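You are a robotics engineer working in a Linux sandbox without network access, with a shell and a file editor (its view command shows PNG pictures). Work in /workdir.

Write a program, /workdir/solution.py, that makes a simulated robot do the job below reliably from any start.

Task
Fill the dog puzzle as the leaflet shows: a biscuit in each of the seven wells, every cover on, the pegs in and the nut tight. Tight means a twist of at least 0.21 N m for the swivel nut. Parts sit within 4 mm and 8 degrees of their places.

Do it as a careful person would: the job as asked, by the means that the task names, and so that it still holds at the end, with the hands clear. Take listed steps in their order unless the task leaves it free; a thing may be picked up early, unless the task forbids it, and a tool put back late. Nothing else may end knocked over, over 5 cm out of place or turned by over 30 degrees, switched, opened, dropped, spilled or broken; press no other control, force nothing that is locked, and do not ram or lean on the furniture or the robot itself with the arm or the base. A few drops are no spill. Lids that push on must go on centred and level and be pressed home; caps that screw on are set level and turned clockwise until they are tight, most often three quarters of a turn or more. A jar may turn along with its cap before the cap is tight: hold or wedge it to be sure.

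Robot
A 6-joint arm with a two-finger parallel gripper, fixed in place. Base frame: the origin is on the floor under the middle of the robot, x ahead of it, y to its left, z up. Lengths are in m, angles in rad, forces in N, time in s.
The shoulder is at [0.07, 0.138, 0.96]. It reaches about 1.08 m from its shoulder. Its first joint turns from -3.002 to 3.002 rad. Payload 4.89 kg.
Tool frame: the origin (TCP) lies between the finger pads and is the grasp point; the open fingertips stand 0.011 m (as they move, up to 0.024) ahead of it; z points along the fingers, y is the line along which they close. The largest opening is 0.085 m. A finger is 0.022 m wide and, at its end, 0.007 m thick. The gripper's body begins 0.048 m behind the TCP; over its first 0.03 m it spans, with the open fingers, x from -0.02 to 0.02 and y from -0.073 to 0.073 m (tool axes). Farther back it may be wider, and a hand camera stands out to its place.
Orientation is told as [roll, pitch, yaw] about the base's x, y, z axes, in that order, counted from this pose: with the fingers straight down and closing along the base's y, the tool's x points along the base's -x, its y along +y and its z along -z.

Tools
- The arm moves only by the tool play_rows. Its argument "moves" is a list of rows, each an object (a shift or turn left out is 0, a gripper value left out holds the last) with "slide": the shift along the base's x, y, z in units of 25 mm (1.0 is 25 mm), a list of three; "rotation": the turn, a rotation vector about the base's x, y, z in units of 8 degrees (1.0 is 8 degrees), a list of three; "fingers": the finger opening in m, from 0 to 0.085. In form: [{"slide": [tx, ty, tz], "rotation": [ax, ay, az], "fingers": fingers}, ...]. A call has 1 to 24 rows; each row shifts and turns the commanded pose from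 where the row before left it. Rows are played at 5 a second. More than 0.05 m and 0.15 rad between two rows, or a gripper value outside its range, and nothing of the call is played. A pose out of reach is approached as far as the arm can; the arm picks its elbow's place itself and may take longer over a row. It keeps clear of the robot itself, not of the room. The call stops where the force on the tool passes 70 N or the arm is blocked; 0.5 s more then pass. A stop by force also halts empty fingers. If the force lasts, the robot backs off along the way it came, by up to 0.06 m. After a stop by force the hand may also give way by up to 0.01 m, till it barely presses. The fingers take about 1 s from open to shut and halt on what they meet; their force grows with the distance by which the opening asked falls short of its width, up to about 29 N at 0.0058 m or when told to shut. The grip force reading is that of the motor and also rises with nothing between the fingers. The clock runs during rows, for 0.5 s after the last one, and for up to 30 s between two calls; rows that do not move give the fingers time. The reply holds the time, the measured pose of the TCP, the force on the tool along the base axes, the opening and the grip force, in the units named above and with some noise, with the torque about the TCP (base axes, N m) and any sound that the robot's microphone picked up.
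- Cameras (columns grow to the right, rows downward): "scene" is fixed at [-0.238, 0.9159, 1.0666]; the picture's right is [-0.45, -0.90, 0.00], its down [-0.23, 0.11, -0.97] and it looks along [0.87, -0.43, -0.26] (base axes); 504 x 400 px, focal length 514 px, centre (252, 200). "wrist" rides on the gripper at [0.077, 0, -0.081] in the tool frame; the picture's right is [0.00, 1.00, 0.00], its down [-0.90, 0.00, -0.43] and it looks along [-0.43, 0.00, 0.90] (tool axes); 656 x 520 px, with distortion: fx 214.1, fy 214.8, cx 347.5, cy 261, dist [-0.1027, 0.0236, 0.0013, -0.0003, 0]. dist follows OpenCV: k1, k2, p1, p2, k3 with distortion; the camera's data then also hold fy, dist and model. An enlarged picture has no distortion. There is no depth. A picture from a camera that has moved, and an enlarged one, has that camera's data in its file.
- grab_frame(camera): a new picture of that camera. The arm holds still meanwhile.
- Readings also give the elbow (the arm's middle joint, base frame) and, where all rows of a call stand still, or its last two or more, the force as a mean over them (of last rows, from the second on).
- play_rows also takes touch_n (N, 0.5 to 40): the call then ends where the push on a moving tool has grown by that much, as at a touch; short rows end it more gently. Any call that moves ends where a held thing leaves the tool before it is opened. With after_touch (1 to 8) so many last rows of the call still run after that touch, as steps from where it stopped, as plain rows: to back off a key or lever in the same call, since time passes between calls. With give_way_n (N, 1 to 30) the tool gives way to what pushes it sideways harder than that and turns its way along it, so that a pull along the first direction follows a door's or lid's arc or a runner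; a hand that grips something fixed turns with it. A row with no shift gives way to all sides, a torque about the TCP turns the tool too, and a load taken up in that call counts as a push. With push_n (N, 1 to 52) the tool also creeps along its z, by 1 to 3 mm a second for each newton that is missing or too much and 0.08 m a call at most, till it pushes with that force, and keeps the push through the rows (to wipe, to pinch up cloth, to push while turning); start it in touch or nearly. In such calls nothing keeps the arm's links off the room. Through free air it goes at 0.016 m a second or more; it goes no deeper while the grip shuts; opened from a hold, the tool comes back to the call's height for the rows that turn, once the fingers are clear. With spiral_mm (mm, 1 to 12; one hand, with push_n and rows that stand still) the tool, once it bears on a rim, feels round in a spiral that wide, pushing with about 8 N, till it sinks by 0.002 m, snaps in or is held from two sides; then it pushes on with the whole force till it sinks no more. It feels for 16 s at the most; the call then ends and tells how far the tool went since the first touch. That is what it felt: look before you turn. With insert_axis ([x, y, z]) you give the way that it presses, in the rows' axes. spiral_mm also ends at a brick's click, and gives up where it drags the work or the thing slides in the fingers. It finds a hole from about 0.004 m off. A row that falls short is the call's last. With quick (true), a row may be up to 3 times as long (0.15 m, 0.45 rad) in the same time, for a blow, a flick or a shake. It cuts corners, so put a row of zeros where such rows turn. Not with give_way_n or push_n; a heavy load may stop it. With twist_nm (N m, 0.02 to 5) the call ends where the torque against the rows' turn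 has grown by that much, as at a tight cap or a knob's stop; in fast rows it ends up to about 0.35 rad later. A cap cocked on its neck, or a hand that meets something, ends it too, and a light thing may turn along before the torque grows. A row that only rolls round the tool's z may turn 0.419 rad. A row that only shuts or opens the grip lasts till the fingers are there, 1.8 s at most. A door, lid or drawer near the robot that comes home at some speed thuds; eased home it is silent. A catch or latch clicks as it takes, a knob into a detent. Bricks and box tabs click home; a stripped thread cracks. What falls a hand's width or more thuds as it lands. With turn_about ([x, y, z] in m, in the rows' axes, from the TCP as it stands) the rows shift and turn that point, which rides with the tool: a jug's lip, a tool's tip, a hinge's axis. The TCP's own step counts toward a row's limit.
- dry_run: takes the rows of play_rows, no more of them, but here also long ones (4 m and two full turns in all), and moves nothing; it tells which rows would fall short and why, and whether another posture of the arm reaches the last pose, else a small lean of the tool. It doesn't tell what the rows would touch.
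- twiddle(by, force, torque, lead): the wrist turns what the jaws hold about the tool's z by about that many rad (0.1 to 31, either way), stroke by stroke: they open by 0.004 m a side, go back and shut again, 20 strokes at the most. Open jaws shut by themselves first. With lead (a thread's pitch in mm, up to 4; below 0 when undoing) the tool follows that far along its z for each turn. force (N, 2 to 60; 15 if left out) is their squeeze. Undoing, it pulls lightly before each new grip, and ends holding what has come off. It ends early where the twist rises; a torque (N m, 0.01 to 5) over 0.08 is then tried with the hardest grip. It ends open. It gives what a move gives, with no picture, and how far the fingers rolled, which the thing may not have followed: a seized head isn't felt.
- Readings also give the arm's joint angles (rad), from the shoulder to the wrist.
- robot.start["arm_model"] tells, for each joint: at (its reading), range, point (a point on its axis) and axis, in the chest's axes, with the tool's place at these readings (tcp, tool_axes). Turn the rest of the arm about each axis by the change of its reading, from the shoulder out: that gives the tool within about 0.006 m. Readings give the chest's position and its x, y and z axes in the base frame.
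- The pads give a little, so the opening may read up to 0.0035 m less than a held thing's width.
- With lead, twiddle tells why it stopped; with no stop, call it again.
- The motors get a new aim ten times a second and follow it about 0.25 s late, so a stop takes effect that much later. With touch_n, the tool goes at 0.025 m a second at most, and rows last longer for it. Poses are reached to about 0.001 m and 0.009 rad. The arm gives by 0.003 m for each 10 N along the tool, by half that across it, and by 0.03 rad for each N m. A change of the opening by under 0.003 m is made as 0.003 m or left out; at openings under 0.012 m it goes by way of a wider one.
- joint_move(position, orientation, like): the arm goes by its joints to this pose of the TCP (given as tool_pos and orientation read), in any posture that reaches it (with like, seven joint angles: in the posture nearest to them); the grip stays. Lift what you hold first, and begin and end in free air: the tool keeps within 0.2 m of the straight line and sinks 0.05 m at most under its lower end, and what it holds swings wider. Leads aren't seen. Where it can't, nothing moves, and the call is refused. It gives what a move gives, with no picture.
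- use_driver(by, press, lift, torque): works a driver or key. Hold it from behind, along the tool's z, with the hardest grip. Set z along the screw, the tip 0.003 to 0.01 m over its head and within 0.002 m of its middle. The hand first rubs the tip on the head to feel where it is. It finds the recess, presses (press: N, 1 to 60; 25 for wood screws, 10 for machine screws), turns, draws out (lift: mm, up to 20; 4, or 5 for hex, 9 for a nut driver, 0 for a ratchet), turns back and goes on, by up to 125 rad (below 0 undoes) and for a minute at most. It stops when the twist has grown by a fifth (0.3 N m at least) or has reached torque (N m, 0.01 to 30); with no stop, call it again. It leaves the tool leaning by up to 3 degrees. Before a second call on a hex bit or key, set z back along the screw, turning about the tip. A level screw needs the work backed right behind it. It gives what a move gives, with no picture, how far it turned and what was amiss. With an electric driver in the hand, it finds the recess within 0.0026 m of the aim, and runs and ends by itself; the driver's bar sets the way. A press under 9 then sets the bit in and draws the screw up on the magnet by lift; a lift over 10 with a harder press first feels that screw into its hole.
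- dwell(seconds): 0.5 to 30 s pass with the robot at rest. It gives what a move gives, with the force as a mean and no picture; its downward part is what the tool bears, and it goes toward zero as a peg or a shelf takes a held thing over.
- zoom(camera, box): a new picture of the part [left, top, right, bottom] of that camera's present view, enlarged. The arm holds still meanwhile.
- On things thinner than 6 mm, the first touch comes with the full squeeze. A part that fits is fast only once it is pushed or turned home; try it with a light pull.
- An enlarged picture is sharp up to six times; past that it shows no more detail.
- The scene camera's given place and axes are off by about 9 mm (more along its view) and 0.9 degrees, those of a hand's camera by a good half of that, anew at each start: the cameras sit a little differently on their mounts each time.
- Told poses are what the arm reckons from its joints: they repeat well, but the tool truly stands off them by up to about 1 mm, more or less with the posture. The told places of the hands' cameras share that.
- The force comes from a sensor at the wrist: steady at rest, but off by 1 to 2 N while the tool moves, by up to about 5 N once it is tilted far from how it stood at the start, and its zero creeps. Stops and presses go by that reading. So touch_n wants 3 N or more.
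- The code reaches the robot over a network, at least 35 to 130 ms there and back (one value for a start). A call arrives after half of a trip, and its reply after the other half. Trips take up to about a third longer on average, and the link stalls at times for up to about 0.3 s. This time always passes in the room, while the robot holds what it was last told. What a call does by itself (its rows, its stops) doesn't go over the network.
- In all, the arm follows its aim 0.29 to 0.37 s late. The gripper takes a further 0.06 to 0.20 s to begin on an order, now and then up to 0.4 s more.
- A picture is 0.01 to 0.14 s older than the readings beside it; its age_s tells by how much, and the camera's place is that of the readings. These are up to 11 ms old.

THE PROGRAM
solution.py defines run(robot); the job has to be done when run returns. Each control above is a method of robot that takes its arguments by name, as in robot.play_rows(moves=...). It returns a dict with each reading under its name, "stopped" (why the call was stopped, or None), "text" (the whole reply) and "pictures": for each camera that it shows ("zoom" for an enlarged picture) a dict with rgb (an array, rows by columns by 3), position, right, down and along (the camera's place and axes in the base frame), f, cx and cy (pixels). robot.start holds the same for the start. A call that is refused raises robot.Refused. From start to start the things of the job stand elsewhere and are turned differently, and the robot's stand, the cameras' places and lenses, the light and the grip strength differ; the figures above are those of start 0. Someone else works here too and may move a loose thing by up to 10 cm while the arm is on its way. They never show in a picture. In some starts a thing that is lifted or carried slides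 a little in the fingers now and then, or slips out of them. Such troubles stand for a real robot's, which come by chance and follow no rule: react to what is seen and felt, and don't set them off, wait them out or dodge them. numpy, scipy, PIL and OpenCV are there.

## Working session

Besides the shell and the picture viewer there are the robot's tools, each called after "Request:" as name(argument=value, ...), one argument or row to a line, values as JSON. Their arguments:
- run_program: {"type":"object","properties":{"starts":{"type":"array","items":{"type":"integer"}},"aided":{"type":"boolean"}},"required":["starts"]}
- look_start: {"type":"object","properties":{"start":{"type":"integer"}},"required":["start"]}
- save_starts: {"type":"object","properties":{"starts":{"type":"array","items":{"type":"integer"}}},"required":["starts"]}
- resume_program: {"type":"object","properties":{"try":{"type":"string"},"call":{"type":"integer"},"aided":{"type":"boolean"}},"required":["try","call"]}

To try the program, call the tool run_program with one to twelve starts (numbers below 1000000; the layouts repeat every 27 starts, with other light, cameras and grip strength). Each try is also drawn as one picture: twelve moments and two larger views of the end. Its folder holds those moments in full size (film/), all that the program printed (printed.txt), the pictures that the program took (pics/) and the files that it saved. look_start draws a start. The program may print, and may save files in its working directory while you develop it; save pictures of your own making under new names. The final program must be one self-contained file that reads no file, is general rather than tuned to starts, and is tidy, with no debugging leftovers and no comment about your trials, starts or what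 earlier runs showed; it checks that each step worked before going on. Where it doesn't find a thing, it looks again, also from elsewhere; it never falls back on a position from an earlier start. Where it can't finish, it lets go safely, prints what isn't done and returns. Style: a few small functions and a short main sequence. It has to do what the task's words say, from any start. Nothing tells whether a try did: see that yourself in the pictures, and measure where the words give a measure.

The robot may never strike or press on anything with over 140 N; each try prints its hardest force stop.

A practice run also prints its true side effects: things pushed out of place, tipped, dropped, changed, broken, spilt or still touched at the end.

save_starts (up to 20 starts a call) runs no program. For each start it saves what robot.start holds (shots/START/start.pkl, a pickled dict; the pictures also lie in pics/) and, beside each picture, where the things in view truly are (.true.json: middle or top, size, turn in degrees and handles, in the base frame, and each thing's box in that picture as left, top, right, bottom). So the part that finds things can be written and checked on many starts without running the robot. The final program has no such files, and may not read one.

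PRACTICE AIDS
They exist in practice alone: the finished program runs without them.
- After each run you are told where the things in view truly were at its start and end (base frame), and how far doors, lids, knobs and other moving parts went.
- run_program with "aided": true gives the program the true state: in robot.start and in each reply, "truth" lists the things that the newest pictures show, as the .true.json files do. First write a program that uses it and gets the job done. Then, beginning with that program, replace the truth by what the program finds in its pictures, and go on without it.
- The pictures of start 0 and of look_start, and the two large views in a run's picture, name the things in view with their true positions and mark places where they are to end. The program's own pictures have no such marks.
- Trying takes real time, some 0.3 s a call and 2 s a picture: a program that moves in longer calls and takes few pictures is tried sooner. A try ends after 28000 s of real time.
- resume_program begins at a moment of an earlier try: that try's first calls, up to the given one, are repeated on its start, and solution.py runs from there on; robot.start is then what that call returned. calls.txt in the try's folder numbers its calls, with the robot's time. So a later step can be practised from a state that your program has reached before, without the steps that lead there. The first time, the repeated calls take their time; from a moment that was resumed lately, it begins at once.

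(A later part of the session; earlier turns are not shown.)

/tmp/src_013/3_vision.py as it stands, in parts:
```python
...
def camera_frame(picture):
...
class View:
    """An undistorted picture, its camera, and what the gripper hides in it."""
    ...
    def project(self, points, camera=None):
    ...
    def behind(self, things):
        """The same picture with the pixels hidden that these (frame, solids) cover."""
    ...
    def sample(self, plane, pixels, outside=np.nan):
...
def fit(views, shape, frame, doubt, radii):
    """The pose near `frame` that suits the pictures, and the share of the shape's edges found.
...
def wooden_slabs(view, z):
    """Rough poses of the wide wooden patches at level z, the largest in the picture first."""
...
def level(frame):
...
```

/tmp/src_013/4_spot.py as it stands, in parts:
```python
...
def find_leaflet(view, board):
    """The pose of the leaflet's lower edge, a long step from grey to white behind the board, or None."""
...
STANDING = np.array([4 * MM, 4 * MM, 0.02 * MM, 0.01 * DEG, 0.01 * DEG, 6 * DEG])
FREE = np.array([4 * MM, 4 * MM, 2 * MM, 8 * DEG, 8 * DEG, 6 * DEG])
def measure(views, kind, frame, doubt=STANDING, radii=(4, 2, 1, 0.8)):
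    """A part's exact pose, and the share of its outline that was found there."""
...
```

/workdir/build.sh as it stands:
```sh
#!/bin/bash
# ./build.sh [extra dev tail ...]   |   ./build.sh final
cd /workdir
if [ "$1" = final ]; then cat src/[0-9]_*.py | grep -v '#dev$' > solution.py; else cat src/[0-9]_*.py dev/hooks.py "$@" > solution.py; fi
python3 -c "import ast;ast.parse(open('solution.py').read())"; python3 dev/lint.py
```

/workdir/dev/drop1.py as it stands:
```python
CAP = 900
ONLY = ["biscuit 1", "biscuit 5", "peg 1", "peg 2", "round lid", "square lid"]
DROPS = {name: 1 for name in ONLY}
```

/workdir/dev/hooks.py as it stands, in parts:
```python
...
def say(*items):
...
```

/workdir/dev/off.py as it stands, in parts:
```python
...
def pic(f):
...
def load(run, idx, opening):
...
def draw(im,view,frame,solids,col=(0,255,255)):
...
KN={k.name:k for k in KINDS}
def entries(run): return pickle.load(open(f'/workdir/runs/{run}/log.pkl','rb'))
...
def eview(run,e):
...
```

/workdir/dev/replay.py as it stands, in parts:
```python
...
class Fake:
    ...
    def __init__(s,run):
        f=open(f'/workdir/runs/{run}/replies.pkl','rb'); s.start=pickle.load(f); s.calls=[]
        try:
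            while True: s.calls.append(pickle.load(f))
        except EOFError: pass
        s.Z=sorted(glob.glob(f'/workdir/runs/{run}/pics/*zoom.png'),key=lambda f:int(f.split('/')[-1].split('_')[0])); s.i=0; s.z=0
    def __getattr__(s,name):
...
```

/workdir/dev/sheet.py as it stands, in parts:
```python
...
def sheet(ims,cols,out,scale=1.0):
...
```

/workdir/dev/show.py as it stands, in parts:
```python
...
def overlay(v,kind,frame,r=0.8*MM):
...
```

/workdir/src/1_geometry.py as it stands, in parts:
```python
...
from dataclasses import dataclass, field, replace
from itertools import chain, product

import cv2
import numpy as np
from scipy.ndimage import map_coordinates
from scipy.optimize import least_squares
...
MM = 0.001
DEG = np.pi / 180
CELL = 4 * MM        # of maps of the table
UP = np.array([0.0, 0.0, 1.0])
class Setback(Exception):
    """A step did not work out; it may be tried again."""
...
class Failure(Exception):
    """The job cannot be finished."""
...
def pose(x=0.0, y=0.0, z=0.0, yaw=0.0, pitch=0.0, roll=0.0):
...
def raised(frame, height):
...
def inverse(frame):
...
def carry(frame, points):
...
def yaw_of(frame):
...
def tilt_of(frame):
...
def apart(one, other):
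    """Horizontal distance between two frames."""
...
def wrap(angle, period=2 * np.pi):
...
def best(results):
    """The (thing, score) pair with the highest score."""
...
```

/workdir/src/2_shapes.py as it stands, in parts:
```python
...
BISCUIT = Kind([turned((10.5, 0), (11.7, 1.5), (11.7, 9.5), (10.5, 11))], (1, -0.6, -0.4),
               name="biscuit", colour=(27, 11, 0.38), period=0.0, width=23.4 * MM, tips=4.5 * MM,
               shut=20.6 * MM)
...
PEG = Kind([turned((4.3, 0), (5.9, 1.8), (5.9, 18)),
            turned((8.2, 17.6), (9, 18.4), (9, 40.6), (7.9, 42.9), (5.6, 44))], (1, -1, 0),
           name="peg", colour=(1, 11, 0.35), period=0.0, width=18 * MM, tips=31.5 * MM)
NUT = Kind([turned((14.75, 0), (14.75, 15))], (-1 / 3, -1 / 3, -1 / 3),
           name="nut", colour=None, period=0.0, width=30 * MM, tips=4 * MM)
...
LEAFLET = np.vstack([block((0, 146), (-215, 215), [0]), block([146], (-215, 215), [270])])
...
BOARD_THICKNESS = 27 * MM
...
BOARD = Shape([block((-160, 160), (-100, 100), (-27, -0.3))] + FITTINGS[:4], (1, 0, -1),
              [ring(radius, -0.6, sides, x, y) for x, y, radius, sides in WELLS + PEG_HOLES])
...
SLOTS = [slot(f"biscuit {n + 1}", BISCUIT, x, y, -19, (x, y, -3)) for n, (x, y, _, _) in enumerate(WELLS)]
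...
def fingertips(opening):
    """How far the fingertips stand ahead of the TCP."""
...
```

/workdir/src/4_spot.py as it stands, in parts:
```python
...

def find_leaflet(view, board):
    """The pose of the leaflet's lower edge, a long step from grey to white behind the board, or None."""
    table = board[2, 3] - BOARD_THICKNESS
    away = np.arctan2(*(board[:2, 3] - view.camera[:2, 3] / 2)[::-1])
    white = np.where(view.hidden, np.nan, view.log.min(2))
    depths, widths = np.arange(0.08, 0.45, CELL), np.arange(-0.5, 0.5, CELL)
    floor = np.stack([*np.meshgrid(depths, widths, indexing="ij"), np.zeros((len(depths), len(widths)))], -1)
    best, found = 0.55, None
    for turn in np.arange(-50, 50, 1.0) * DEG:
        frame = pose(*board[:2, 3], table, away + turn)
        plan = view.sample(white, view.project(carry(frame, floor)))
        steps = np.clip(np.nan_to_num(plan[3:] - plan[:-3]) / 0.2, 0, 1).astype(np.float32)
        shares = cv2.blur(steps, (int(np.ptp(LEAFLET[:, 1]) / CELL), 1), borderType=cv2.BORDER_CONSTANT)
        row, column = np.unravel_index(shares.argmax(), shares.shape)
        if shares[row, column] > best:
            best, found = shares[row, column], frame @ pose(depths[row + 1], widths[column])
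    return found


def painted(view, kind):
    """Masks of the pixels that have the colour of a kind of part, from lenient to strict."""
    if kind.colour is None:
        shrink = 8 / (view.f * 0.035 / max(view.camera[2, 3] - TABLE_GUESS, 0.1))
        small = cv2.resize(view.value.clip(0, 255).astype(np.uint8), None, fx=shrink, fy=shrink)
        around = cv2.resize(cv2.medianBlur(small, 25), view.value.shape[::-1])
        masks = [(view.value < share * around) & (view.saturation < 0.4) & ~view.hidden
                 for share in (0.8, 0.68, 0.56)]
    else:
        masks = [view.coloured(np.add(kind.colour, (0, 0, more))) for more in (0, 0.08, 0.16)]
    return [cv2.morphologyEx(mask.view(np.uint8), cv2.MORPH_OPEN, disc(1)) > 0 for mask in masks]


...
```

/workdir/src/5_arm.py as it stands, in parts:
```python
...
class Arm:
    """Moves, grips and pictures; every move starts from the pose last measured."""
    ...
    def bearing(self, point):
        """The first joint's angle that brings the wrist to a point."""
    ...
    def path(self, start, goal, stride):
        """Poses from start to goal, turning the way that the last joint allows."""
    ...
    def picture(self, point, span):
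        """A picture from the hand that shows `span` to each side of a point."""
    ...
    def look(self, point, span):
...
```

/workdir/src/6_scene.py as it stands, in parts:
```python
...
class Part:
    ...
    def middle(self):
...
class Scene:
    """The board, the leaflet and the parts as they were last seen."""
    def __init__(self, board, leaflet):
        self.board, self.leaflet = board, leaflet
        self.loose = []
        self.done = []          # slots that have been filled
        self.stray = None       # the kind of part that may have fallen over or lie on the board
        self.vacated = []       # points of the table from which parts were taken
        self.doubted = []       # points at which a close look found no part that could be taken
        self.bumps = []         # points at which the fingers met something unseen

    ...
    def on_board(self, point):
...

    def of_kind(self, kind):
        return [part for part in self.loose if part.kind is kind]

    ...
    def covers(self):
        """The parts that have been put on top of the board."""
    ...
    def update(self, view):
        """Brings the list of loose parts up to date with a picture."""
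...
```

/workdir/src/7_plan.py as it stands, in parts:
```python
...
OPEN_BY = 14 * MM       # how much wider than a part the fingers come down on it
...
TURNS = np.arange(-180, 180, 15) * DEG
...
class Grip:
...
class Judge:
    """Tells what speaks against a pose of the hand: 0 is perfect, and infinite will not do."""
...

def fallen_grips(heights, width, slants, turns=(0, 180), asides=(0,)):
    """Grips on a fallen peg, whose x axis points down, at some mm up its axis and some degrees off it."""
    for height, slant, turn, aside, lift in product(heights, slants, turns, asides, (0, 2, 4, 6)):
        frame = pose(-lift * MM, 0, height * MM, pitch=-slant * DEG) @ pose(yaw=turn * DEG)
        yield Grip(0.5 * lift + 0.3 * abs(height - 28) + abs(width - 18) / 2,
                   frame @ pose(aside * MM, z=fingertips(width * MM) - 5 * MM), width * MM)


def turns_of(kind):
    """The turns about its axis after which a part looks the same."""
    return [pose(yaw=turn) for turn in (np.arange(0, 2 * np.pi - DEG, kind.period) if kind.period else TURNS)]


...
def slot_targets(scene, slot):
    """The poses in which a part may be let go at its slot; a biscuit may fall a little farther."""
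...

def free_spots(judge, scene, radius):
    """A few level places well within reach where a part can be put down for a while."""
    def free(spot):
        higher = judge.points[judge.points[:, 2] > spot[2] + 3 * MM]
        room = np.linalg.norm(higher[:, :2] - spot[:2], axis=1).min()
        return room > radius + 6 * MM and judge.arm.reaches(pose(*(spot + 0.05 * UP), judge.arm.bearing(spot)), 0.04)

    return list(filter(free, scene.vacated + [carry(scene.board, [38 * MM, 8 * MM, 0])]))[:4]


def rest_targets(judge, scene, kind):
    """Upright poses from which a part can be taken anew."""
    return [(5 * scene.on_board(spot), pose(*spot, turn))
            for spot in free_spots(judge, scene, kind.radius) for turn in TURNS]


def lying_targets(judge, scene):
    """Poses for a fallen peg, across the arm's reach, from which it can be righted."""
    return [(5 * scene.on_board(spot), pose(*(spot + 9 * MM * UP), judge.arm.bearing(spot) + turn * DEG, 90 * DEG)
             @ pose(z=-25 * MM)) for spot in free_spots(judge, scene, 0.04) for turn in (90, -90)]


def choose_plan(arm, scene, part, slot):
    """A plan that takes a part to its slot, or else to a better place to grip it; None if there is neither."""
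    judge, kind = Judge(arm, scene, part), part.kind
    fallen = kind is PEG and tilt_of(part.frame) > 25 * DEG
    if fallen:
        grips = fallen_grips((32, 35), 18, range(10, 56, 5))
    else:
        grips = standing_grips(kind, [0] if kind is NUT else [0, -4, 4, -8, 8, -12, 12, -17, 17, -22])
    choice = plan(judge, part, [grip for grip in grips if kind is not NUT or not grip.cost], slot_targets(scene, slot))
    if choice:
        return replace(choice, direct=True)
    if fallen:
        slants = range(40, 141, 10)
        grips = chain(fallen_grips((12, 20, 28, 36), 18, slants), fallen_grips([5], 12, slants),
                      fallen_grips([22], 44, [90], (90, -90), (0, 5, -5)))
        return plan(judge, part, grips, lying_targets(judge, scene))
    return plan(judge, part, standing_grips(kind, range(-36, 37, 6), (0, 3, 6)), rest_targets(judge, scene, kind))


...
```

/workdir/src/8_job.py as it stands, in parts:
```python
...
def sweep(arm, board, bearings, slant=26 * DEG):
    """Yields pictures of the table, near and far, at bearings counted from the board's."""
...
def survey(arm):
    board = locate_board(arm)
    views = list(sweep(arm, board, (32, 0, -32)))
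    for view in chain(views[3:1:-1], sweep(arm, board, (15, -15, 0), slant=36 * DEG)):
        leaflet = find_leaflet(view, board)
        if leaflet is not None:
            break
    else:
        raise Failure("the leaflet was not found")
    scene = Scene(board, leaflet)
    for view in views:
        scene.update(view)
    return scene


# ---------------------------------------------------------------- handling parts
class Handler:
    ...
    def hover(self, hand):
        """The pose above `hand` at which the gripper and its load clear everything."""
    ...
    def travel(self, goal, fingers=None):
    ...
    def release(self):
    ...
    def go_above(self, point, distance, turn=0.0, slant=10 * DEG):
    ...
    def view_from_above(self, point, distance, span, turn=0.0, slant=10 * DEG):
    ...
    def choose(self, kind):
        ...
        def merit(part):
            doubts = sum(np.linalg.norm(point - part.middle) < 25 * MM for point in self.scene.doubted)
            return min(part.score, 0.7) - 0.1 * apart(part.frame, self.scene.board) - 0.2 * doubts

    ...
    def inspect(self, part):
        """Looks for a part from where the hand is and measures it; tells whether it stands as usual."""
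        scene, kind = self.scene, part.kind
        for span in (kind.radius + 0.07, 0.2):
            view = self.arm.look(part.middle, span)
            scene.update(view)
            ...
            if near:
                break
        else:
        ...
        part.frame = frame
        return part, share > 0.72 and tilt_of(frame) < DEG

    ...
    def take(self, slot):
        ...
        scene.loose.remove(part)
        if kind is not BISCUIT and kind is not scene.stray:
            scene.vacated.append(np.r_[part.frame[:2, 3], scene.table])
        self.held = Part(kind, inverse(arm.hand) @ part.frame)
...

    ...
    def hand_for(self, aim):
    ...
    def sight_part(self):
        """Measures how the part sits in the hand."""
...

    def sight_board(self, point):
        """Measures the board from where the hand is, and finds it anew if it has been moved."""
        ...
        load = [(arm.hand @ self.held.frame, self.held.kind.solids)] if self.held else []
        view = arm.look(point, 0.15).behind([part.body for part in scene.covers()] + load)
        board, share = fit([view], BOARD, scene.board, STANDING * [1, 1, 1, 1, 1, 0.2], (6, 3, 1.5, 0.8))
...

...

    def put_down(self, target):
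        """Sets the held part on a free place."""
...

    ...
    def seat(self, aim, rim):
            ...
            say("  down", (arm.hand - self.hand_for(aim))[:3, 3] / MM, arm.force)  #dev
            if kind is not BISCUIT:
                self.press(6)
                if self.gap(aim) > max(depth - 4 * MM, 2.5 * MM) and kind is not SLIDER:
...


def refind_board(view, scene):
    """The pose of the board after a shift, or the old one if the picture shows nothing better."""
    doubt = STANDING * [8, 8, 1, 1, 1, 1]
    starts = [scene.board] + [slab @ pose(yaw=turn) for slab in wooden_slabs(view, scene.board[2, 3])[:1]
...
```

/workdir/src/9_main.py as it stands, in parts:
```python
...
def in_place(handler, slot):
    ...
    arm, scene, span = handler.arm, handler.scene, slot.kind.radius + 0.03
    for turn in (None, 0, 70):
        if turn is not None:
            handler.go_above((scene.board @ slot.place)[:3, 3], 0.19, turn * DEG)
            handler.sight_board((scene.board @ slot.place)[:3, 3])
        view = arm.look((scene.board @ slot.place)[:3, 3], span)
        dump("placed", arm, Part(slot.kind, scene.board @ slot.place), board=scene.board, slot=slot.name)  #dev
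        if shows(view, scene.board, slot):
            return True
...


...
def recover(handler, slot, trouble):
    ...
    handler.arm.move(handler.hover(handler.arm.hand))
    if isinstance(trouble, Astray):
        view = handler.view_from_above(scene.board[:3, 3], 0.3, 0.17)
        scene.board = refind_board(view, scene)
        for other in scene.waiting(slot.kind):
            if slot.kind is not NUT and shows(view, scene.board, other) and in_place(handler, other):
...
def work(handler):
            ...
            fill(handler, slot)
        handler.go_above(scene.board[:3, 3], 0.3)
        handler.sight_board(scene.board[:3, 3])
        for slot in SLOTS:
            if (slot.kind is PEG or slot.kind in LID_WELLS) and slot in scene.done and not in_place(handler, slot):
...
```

```bash
cd /workdir; cat > dev/t7.py <<'E'
import sys,time; sys.path.insert(0,'/workdir/dev')
from off import *
SL={s.name:s for s in SLOTS}
def case(run):
    arm,board,leaf,loose,done,kn,fr,sn=pickle.load(open(f'/tmp/case_{run}.pkl','rb'))
    sc=Scene(board,leaf); sc.loose=[Part(KN[a],b,c) for a,b,c in loose]; sc.done=[SL[n] for n in done]
    return arm,sc,Part(KN[kn],fr),SL[sn]
if __name__=='__main__':
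  for run in ('014_start1','014_start5','014_start6'):
    arm,sc,part,slot=case(run); j=Judge(arm,sc,part)
    gs=list(fallen_grips((32,35),18,range(10,56,5)))
    tk=[g for g in gs if np.isfinite(j(part.frame@g.frame,0.024))]
    pl=[g for g in gs if any(np.isfinite(j(t@g.frame,0.024)) for c,t in slot_targets(sc,slot))]
    print(run,len(gs),len(tk),len(pl),len([g for g in tk if any(g is h for h in pl)]), 'rel yaw',round(wrap(yaw_of(part.frame)-arm.bearing(part.middle))/DEG), np.round(carry(inverse(sc.board),part.middle)/MM))
    sl=range(40,141,10)
    for nm,gs in (('head',fallen_grips((12,20,28,36),18,sl)),('shank',fallen_grips([5],12,sl)),('ends',fallen_grips([22],44,[90],(90,-90),(0,5,-5)))):
        print(nm,sum(np.isfinite(j(part.frame@g.frame,g.width+0.006)) for g in gs))
E
python3 dev/t7.py; python3 - <<'E'
import sys; sys.path.insert(0,'/workdir/dev')
from show import *
run='014_start3'; es=entries(run); ims=[]
for e in es:
    if e['tag']=='held' and e['kind']=='peg' and tilt_of(e['hand'])>0.6:
        v=eview(run,e); ims.append(overlay(v,PEG,e['frame'])); 
        f,s=best(measure([v],PEG,raised(e['frame'],d*MM),FREE) for d in (0,-5)); ims.append(overlay(v,PEG,f)); print(np.round(v.camera[:3,2],2),s)
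sheet(ims,4,'/workdir/view/a.png',0.6)
E
```

```text
014_start1 160 0 146 0 rel yaw 27 [173.  71. -17.]
head 0
shank 0
ends 0
014_start5 160 0 149 0 rel yaw -101 [  47. -134.  -18.]
head 100
shank 20
ends 12
014_start6 160 0 143 0 rel yaw -158 [ 79. -66.   9.]
head 47
shank 0
ends 0
[ 0.45 -0.83 -0.34] 0.7093023255813954
[ 0.8  -0.5  -0.34] 0.7831325301204819
```

View /workdir/view/a.png

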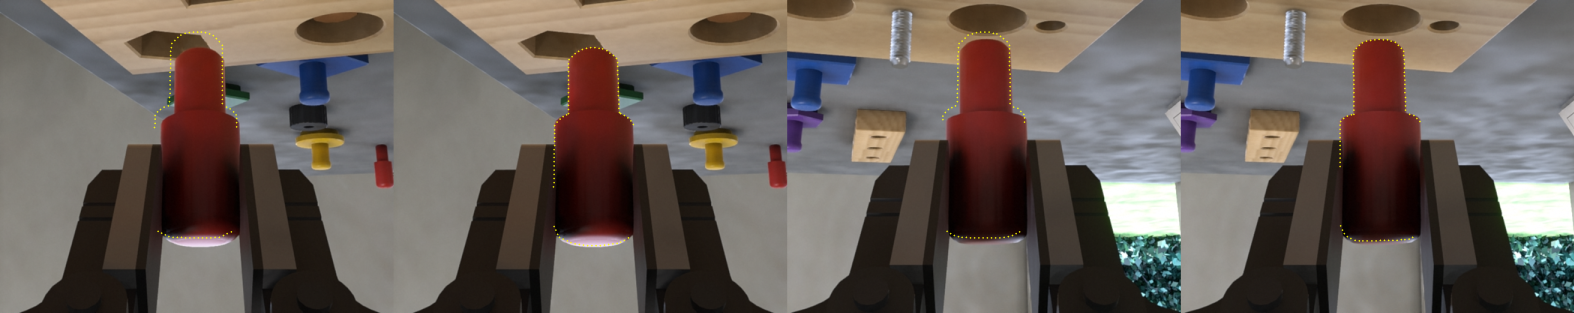

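```bash
cd /workdir; cat > dev/t8.py <<'E'
import sys; sys.path.insert(0,'/workdir/dev')
from replay import *
run=sys.argv[1]
F=Fake(run)
for i,(n,a,r) in enumerate(F.calls):
    if n!='zoom' and (np.abs(r['contact_force']).max()>5.5 or r['stopped']) and 'push_n' not in a: print(i,round(r['clock']),n,np.round(r['tool_pos'],3),r['contact_force'],(r['stopped'] or '')[:60])
es=entries(run)
last=None
for e in es:
    if 'board' in e:
        v=eview(run,e)
E
python3 dev/t8.py 014_start5; python3 - <<'E'
import sys; sys.path.insert(0,'/workdir/dev')
from replay import *
F=Fake('014_start5'); es=entries('014_start5'); e=es[-1]; board=[x for x in es if 'board' in x][-1]['board']
zs=[(r['clock'] if 'clock' in r else None) for n,a,r in F.calls if n=='zoom']
S.CAP=1e9; arm=Arm(F)
for i in range(28,len(F.Z),1):
    p=pic(F.Z[i]); v=View(p,e['gains'],e['fix'],camera_frame(p)@inverse(arm.mount),0.06)
    if v.f>700: continue
    a=fit([v],BOARD,board,STANDING,(3,1.5,.8))[1]; b=fit([v],BOARD,pose(.45,.514,board[2,3],-45*DEG),STANDING,(3,1.5,.8))[1]
    print(i,zs[i] and round(zs[i]),round(a,1),round(b,1),end=' | ')
E
```

```text
122 215 play_rows [0.461 0.415 0.805] [0.5, -0.6, -0.5] stopped in row 7: the force on the tool changed by as much a
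28 None 0.9 0.9 | 30 None 0.4 0.4 | 31 None 0.9 0.9 | 32 None 0.9 0.9 | 33 None 0.3 0.3 | 37 None 0.0 0.0 | 39 None 0.5 0.5 | 41 None 0.0 0.0 | 42 None 0.9 0.9 | 43 None 1.0 1.0 | 44 None 0.3 0.3 | 48 None 0.9 0.9 | 49 None 0.3 0.4 | 53 None 0.9 0.9 | 54 None 0.3 0.3 | 58 None 0.9 0.9 | 59 None 0.3 0.3 | 63 None 0.9 0.9 | 64 None 0.3 0.3 | 68 None 0.9 0.9 | 69 None 0.3 0.2 | 73 None 0.9 0.9 | 74 None 0.3 0.3 | 78 None 0.9 0.9 | 79 None 0.4 0.3 | 83 None 0.9 0.9 | 84 None 0.3 0.3 | 88 None 0.9 0.9 | 89 None 0.4 0.4 | 93 None 0.9 0.9 | 94 None 0.3 0.3 | 98 None 0.9 0.9 | 99 None 0.3 0.3 | 103 None 0.9 0.9 | 104 None 0.3 0.4 | 
```

```bash
cd /workdir; python3 - <<'E'
import sys; sys.path.insert(0,'/workdir/dev')
from replay import *
F=Fake('014_start5'); es=entries('014_start5'); e=es[-1]
S.CAP=1e9; arm=Arm(F)
for i in range(6,17):
    p=pic(F.Z[i]); v=View(p,e['gains'],e['fix'],camera_frame(p)@inverse(arm.mount),0.06)
    a=fit([v],BOARD,pose(.4465,.5435,.7679,-45.8*DEG),STANDING,(3,1.5,.8))[1]; b=fit([v],BOARD,pose(.45,.514,.7679,-45*DEG),STANDING,(3,1.5,.8))[1]
    print(i,round(a,1),round(b,1),end=' | ')
print()
z=0
for i,(n,a,r) in enumerate(F.calls[:40]):
    if n=='zoom': z+=1
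    elif z>=12: print(z,round(r['clock'],1),np.round(r['tool_pos'],3),r['contact_force'])
E
```

```text
6 1.0 0.1 | 7 0.8 0.1 | 8 0.8 0.0 | 9 0.9 0.1 | 10 1.0 0.1 | 11 1.0 0.2 | 12 1.0 0.1 | 13 1.0 0.0 | 14 0.1 0.9 | 15 0.1 0.9 | 16 0.2 0.7 | 
13 42.1 [0.31  0.766 0.842] [0.2, -1.3, -0.8]
14 48.1 [0.312 0.768 0.841] [-0.3, -1.9, -0.6]
14 49.0 [0.313 0.767 0.841] [0.3, -1.5, -0.1]
14 53.1 [0.312 0.767 0.772] [0.0, -0.9, 0.4]
14 54.6 [0.312 0.767 0.773] [0.0, -1.1, 0.6]
14 58.1 [0.432 0.471 0.846] [-0.1, -0.2, -0.9]
14 59.2 [0.432 0.471 0.845] [0.0, -0.2, -0.8]
14 60.5 [0.432 0.471 0.845] [0.0, -0.2, -0.5]
14 61.3 [0.432 0.471 0.845] [-0.4, -0.2, -0.3]
14 62.2 [0.432 0.471 0.84 ] [-0.5, -0.8, -0.1]
14 64.9 [0.452 0.55  0.97 ] [-0.2, -0.9, -0.3]
15 67.2 [0.439 0.478 0.943] [0.2, 0.1, -0.4]
16 77.9 [0.41  0.508 0.844] [1.1, -1.4, 0.2]
17 82.7 [0.409 0.496 0.89 ] [-0.1, -0.9, -0.6]
```

```bash
cd /workdir; cat > dev/ed.py <<'E'
def sub(f,a,b,n=1):
    s=open(f).read(); assert s.count(a)>=1,(f,a); open(f,'w').write(s.replace(a,b,n) if n else s.replace(a,b))
def between(f,a,b,new):
    s=open(f).read(); i=s.index(a); j=s.index(b,i) if b else len(s); open(f,'w').write(s[:i]+new+s[j:])
G,SH,V,SP,A,SC,P,J,M=['/workdir/src/'+n+'.py' for n in '1_geometry 2_shapes 3_vision 4_spot 5_arm 6_scene 7_plan 8_job 9_main'.split()]
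E
python3 - <<'E'
import sys; sys.path.insert(0,'dev')
from ed import *
between(SP,'def find_leaflet','def painted','''def find_leaflet(views, board, base):
    """The pose of the leaflet's lower edge, a step from grey to white behind the board, or None."""
    away = np.arctan2(*(board[:2, 3] - base[:2])[::-1])
    planes = [np.where(view.hidden, np.nan, view.log.min(2)) for view in views]
    depths, widths = np.arange(0.08, 0.45, CELL), np.arange(-0.5, 0.5, CELL)
    floor = np.stack([*np.meshgrid(depths, widths, indexing="ij"), np.zeros((len(depths), len(widths)))], -1)
    length, options = int(np.ptp(LEAFLET[:, 1]) / CELL), []
    for turn in np.arange(-50, 50, 1.0) * DEG:
        frame, steps, seen = pose(*board[:2, 3], board[2, 3] - BOARD_THICKNESS, away + turn), 0, 1e-3
        for view, plane in zip(views, planes):
            pixels = view.project(carry(frame, floor))
            white, grey = view.sample(plane, pixels), view.sample(view.saturation, pixels) < 0.2
            step = np.clip((white[3:] - white[:-3]) / 0.2, 0, 1) * grey[3:] * grey[:-3]
            steps, seen = steps + np.nan_to_num(step), seen + np.isfinite(step)
        inside, around = (uniform_filter1d(steps / seen, size, mode="constant") * size for size in (length, length + 30))
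        shares = (2 * inside - around) / length
        row, column = np.unravel_index(shares.argmax(), shares.shape)
        options.append((frame @ pose(depths[row + 1], widths[column]), shares[row, column]))
    frame, share = best(options)
    say("leaflet", frame[:3, 3], yaw_of(frame) / DEG, share, max([s for f, s in options if apart(f, frame) > 0.1] + [0]))  #dev
    return frame if share > 0.55 else None


''')
sub(G,'import map_coordinates','import map_coordinates, uniform_filter1d')
between(J,'    views = list(sweep(arm, board, (32, 0, -32)))','    scene = Scene(board, leaflet)','''    views = list(sweep(arm, board, (32, 0, -32)))
    leaflet = find_leaflet(views, board, arm.base)
    if leaflet is None:
        leaflet = find_leaflet(list(sweep(arm, board, (-18, 0, 18), slant=14 * DEG)), board, arm.base)
    if leaflet is None:
        raise Failure("the leaflet was not found")
''')
E
./build.sh dev/drop1.py; cat > dev/t5.py <<'E'
import sys,time; sys.path.insert(0,'/workdir/dev')
from replay import *
S.QUIET=True; ims=[]
for run in sys.argv[1:]:
    es=entries(run); e0=es[0]; s=run.split('start')[1]
    Z=sorted(glob.glob(f'/workdir/runs/{run}/pics/*zoom.png'),key=lambda f:int(f.split('/')[-1].split('_')[0]))
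    class R: start=pickle.load(open(f'/workdir/shots/{s}/start.pkl','rb'))
    S.CAP=1e9; arm=Arm(R)
    l=open(f'/workdir/runs/{run}/log.txt').readline().replace('[',' ').replace(']',' ').split(); board=pose(*map(float,l[4:7]),float(l[7])*DEG)
    def V(i,op=0.02):
        p=pic(Z[i]); v=View(p,e0['gains'],e0['fix'],camera_frame(p)@inverse(arm.mount),op); v.rgb=p['rgb']; return v
    views=[V(i) for i in range(7,13)]; t=time.time()
    r=find_leaflet(views,board,arm.base); print(run,round(time.time()-t,1))
    im=views[3].rgb[:,:,::-1].copy()
    if r is not None: draw(im,views[3],r,[LEAFLET])
    ims.append(im)
sheet(ims,4,'/workdir/view/a.png',0.5)
E
python3 dev/t5.py 013_start{0,2,7} 014_start{1,3,5,6}
```

```text
unused ['_', '_note']
unused methods []
leaflet [0.7896 0.6879 0.7385] 35.49 0.77 0.59
013_start0 1.1
leaflet [0.7778 0.5761 0.7396] 33.64 0.98 0.49
013_start2 1.1
leaflet [0.6298 0.6852 0.7398] 47.26 0.99 0.52
013_start7 1.2
leaflet [0.8627 0.6665 0.74  ] 59.46 0.84 0.59
014_start1 1.1
leaflet [0.7079 0.7331 0.7409] 57.4 0.9 0.59
014_start3 1.2
leaflet [0.5073 0.8278 0.7409] 43.59 0.99 0.58
014_start5 1.0
leaflet [0.683  0.8146 0.7404] 35.96 0.92 0.55
014_start6 1.1
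```

View /workdir/view/a.png

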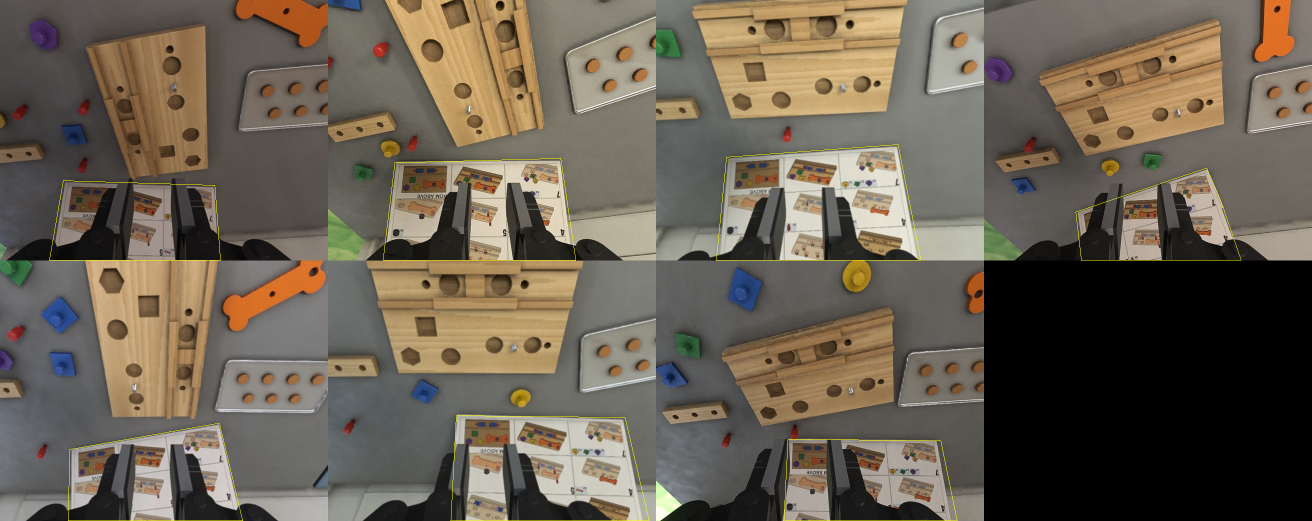

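```bash
cd /workdir; python3 - <<'E'
import sys; sys.path.insert(0,'dev')
from ed import *
between(P,'def free_spots','def choose_plan','''def free_spots(judge, scene, radius):
    """Yields free points of the table, which is known to reach from the board to the leaflet and the parts' old places."""
    known = np.vstack([carry(scene.board, BOARD.solids[0]), carry(scene.leaflet, LEAFLET)] + scene.vacated)
    hull = cv2.convexHull(known[:, :2].astype(np.float32))
    spots = [(x, y) for x, y in product(*(np.arange(line.min(), line.max(), 0.025) for line in known.T[:2]))
             if cv2.pointPolygonTest(hull, (x, y), False) >= 0]
    for spot in spots + [point[:2] for point in scene.vacated]:
        spot = np.r_[spot, scene.table]
        room = np.linalg.norm(judge.points[:, :2] - spot[:2], axis=1).min()
        if room > radius + 8 * MM and not scene.on_tray(spot, radius + 0.05):
            yield spot, max(0.07 - room, 0) * 100


def rest_targets(judge, scene, kind):
    """Upright poses on the table from which a part is easy to take anew."""
    def ease(spot):
        return judge(pose(*(spot + 0.04 * UP), judge.arm.bearing(spot)), kind.width + OPEN_BY)

    spots = sorted(((cost + ease(spot), spot) for spot, cost in free_spots(judge, scene, kind.radius)), key=itemgetter(0))
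    return [(cost, pose(*spot, turn)) for cost, spot in spots[:3] for turn in TURNS]


def lying_targets(judge, scene):
    """Poses on the table for a fallen peg, across the arm's reach, from which it is easy to right."""
    grip, targets = next(fallen_grips([35], 18, [50], [180], lifts=[4])), []
    for (spot, cost), turn in product(free_spots(judge, scene, 0.03), (90, -90)):
        target = pose(*(spot + 9 * MM * UP), judge.arm.bearing(spot) + turn * DEG, 90 * DEG) @ pose(z=-25 * MM)
        targets.append((cost + judge(target @ grip.frame, grip.width + OPEN_BY), target))
    return sorted(targets, key=itemgetter(0))[:12]


''')
sub(G,'from itertools import chain, product','from itertools import chain, product\nfrom operator import itemgetter')
between(P,'def fallen_grips','def turns_of','''def fallen_grips(heights, width, slants, turns=(180, 0), asides=(0,), lifts=(0, 2, 4, 6)):
    """Grips on a fallen peg, whose x axis points down, at some mm up its axis and some degrees off it.

    A turn of 180 degrees has the camera on top once the peg is upright.
    """
    for height, slant, turn, aside, lift in product(heights, slants, turns, asides, lifts):
        frame = pose(-lift * MM, 0, height * MM, pitch=-slant * DEG) @ pose(yaw=turn * DEG)
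        cost = 0.5 * lift + 0.3 * abs(height - 28) + abs(width - 18) / 2 + 15 * (turn == 0 and slant < 60)
        yield Grip(cost, frame @ pose(aside * MM, z=fingertips(width * MM) - 5 * MM), width * MM)


''')
sub(P,'slants = range(40, 141, 10)','slants = range(60, 141, 10)')
sub(SC,'''        self.vacated = []  ''','''        self.tray = []          # points at which biscuits lay on their tray
        self.vacated = []  ''')
sub(SC,'''    def of_kind(self, kind):''','''    def on_tray(self, point, margin):
        return any(np.linalg.norm((point - other)[:2]) < margin for other in self.tray)

    def of_kind(self, kind):''')
sub(J,'''        scene.update(view)
    return scene
''','''        scene.update(view)
    scene.tray = [part.middle for part in scene.of_kind(BISCUIT)]
    return scene
''')
sub(J,'''        return part, share > 0.72 and tilt_of(frame) < DEG''','''        return part, share > 0.72 and tilt_of(frame) < DEG and (kind is not BISCUIT or scene.on_tray(part.middle, 0.012))''')
sub(J,'''        if kind is not BISCUIT and kind is not scene.stray:
''','''        if kind is not BISCUIT:
''')
sub(J,'''            return min(part.score, 0.7) - 0.1 * apart(part.frame, self.scene.board) - 0.2 * doubts''',
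'''            in_the_way = self.scene.on_board(part.middle)
            return min(part.score, 0.7) - 0.1 * apart(part.frame, self.scene.board) - 0.2 * doubts + 0.1 * in_the_way''')
between(J,'    def sight_board(self, point):','    def put_down','''    def sight_board(self, point, least=0.6):
        """Measures the board from where the hand is; finds it anew if less than a share of its edges are in place."""
        arm, scene = self.arm, self.scene
        load = [(arm.hand @ self.held.frame, self.held.kind.solids)] if self.held else []
        view = arm.look(point, 0.15).behind([part.body for part in scene.covers()] + load)
        board, share = fit([view], BOARD, scene.board, STANDING * [1, 1, 1, 1, 1, 0.2], (6, 3, 1.5, 0.8))
        say("  board", (inverse(scene.board) @ board)[:2, 3] / MM, yaw_of(inverse(scene.board) @ board) / DEG, share)  #dev
        if share > least:
            scene.board = level(board)
        return share > least

    def overlook_board(self):
        """Finds the board, which may have been moved, in a picture from above, and tells that picture."""
        scene = self.scene
        view = self.view_from_above(scene.board[:3, 3], 0.33, 0.24)
        slabs = wooden_slabs(view, scene.board[2, 3])[:1]
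        starts = [scene.board] + [slab @ pose(yaw=turn) for slab in slabs for turn in (0, np.pi)]
        board, share = best(fit([view], BOARD, start, STANDING * [8, 8, 1, 1, 1, 1], (20, 12, 6, 3, 2)) for start in starts)
        say("  overlook", (inverse(scene.board) @ board)[:2, 3] / MM, yaw_of(inverse(scene.board) @ board) / DEG, share)  #dev
        if share > 0.45:
            scene.board = level(board)
        return view

    def line_up(self, aim):
        """Brings the held part over `aim` and measures both."""
        for least in (0.62, 0.45, 0.3):
            self.travel(self.hover(self.hand_for(aim)))
            self.sight_part()
            if self.sight_board((self.scene.board @ aim)[:3, 3], least):
                return
            self.overlook_board()
        raise Setback("the board cannot be made out")

''')
sub(J,"finds it anew if less than a share of its edges are in place.","tells whether enough of its edges are where they were.")
between(J,'\n\ndef refind_board','','')
between(M,'    for turn in (None, 0, 70):','        view = arm.look(','''    for turn in (None, 0, 70):
        if turn == 70:
            handler.overlook_board()
        if turn is not None:
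            handler.go_above((scene.board @ slot.place)[:3, 3], 0.19, turn * DEG)
            handler.sight_board((scene.board @ slot.place)[:3, 3])
''')
between(M,'    if isinstance(trouble, Astray):','        for other in scene.waiting','''    view = handler.overlook_board()
    if isinstance(trouble, Astray):
''')
sub(M,'''        handler.go_above(scene.board[:3, 3], 0.3)
        handler.sight_board(scene.board[:3, 3])
''','''        handler.overlook_board()
''')
E
cat > dev/drop1.py <<'E'
CAP = 1000
ONLY = ["biscuit 5", "slider 1", "bone", "peg 1", "peg 3", "nut", "hexagonal lid"]
DROPS = {name: 1 for name in ONLY}
def tighten(handler, slot):
    handler.release()
_in_place = in_place
def in_place(handler, slot):
    return slot.kind is NUT or _in_place(handler, slot)
E
./build.sh dev/drop1.py; cat > /tmp/t.py <<'E'
import sys,time; sys.path.insert(0,'/workdir/dev')
from t7 import *
for run in ('014_start5','014_start6'):
    arm,sc,part,slot=case(run); sc.vacated=[np.r_[part.middle[:2],sc.table]] if '5' in run[-1] else [np.array([.753,.629,.74])]; t=time.time(); c=choose_plan(arm,sc,part,slot); print(time.time()-t,c and (c.direct,c.width,np.round(c.target[:3,3],3)))
    part.frame=c.target; c=choose_plan(arm,sc,part,slot); print(time.time()-t,c and (c.direct,c.width,tilt_of(c.hand)/DEG,c.hand[2,0]))
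E
python3 /tmp/t.py
```

```text
unused ['_', '_note']
unused methods []
2.7102153301239014 (False, 0.018000000000000002, array([0.413, 0.766, 0.75 ]))
5.767732620239258 (True, 0.018000000000000002, np.float64(40.000000000000014), np.float64(0.642787609686539))
5.335384845733643 (False, 0.018000000000000002, array([0.478, 0.705, 0.749]))
12.23568606376648 (True, 0.018000000000000002, np.float64(34.999999999999986), np.float64(0.5735764363510459))
```

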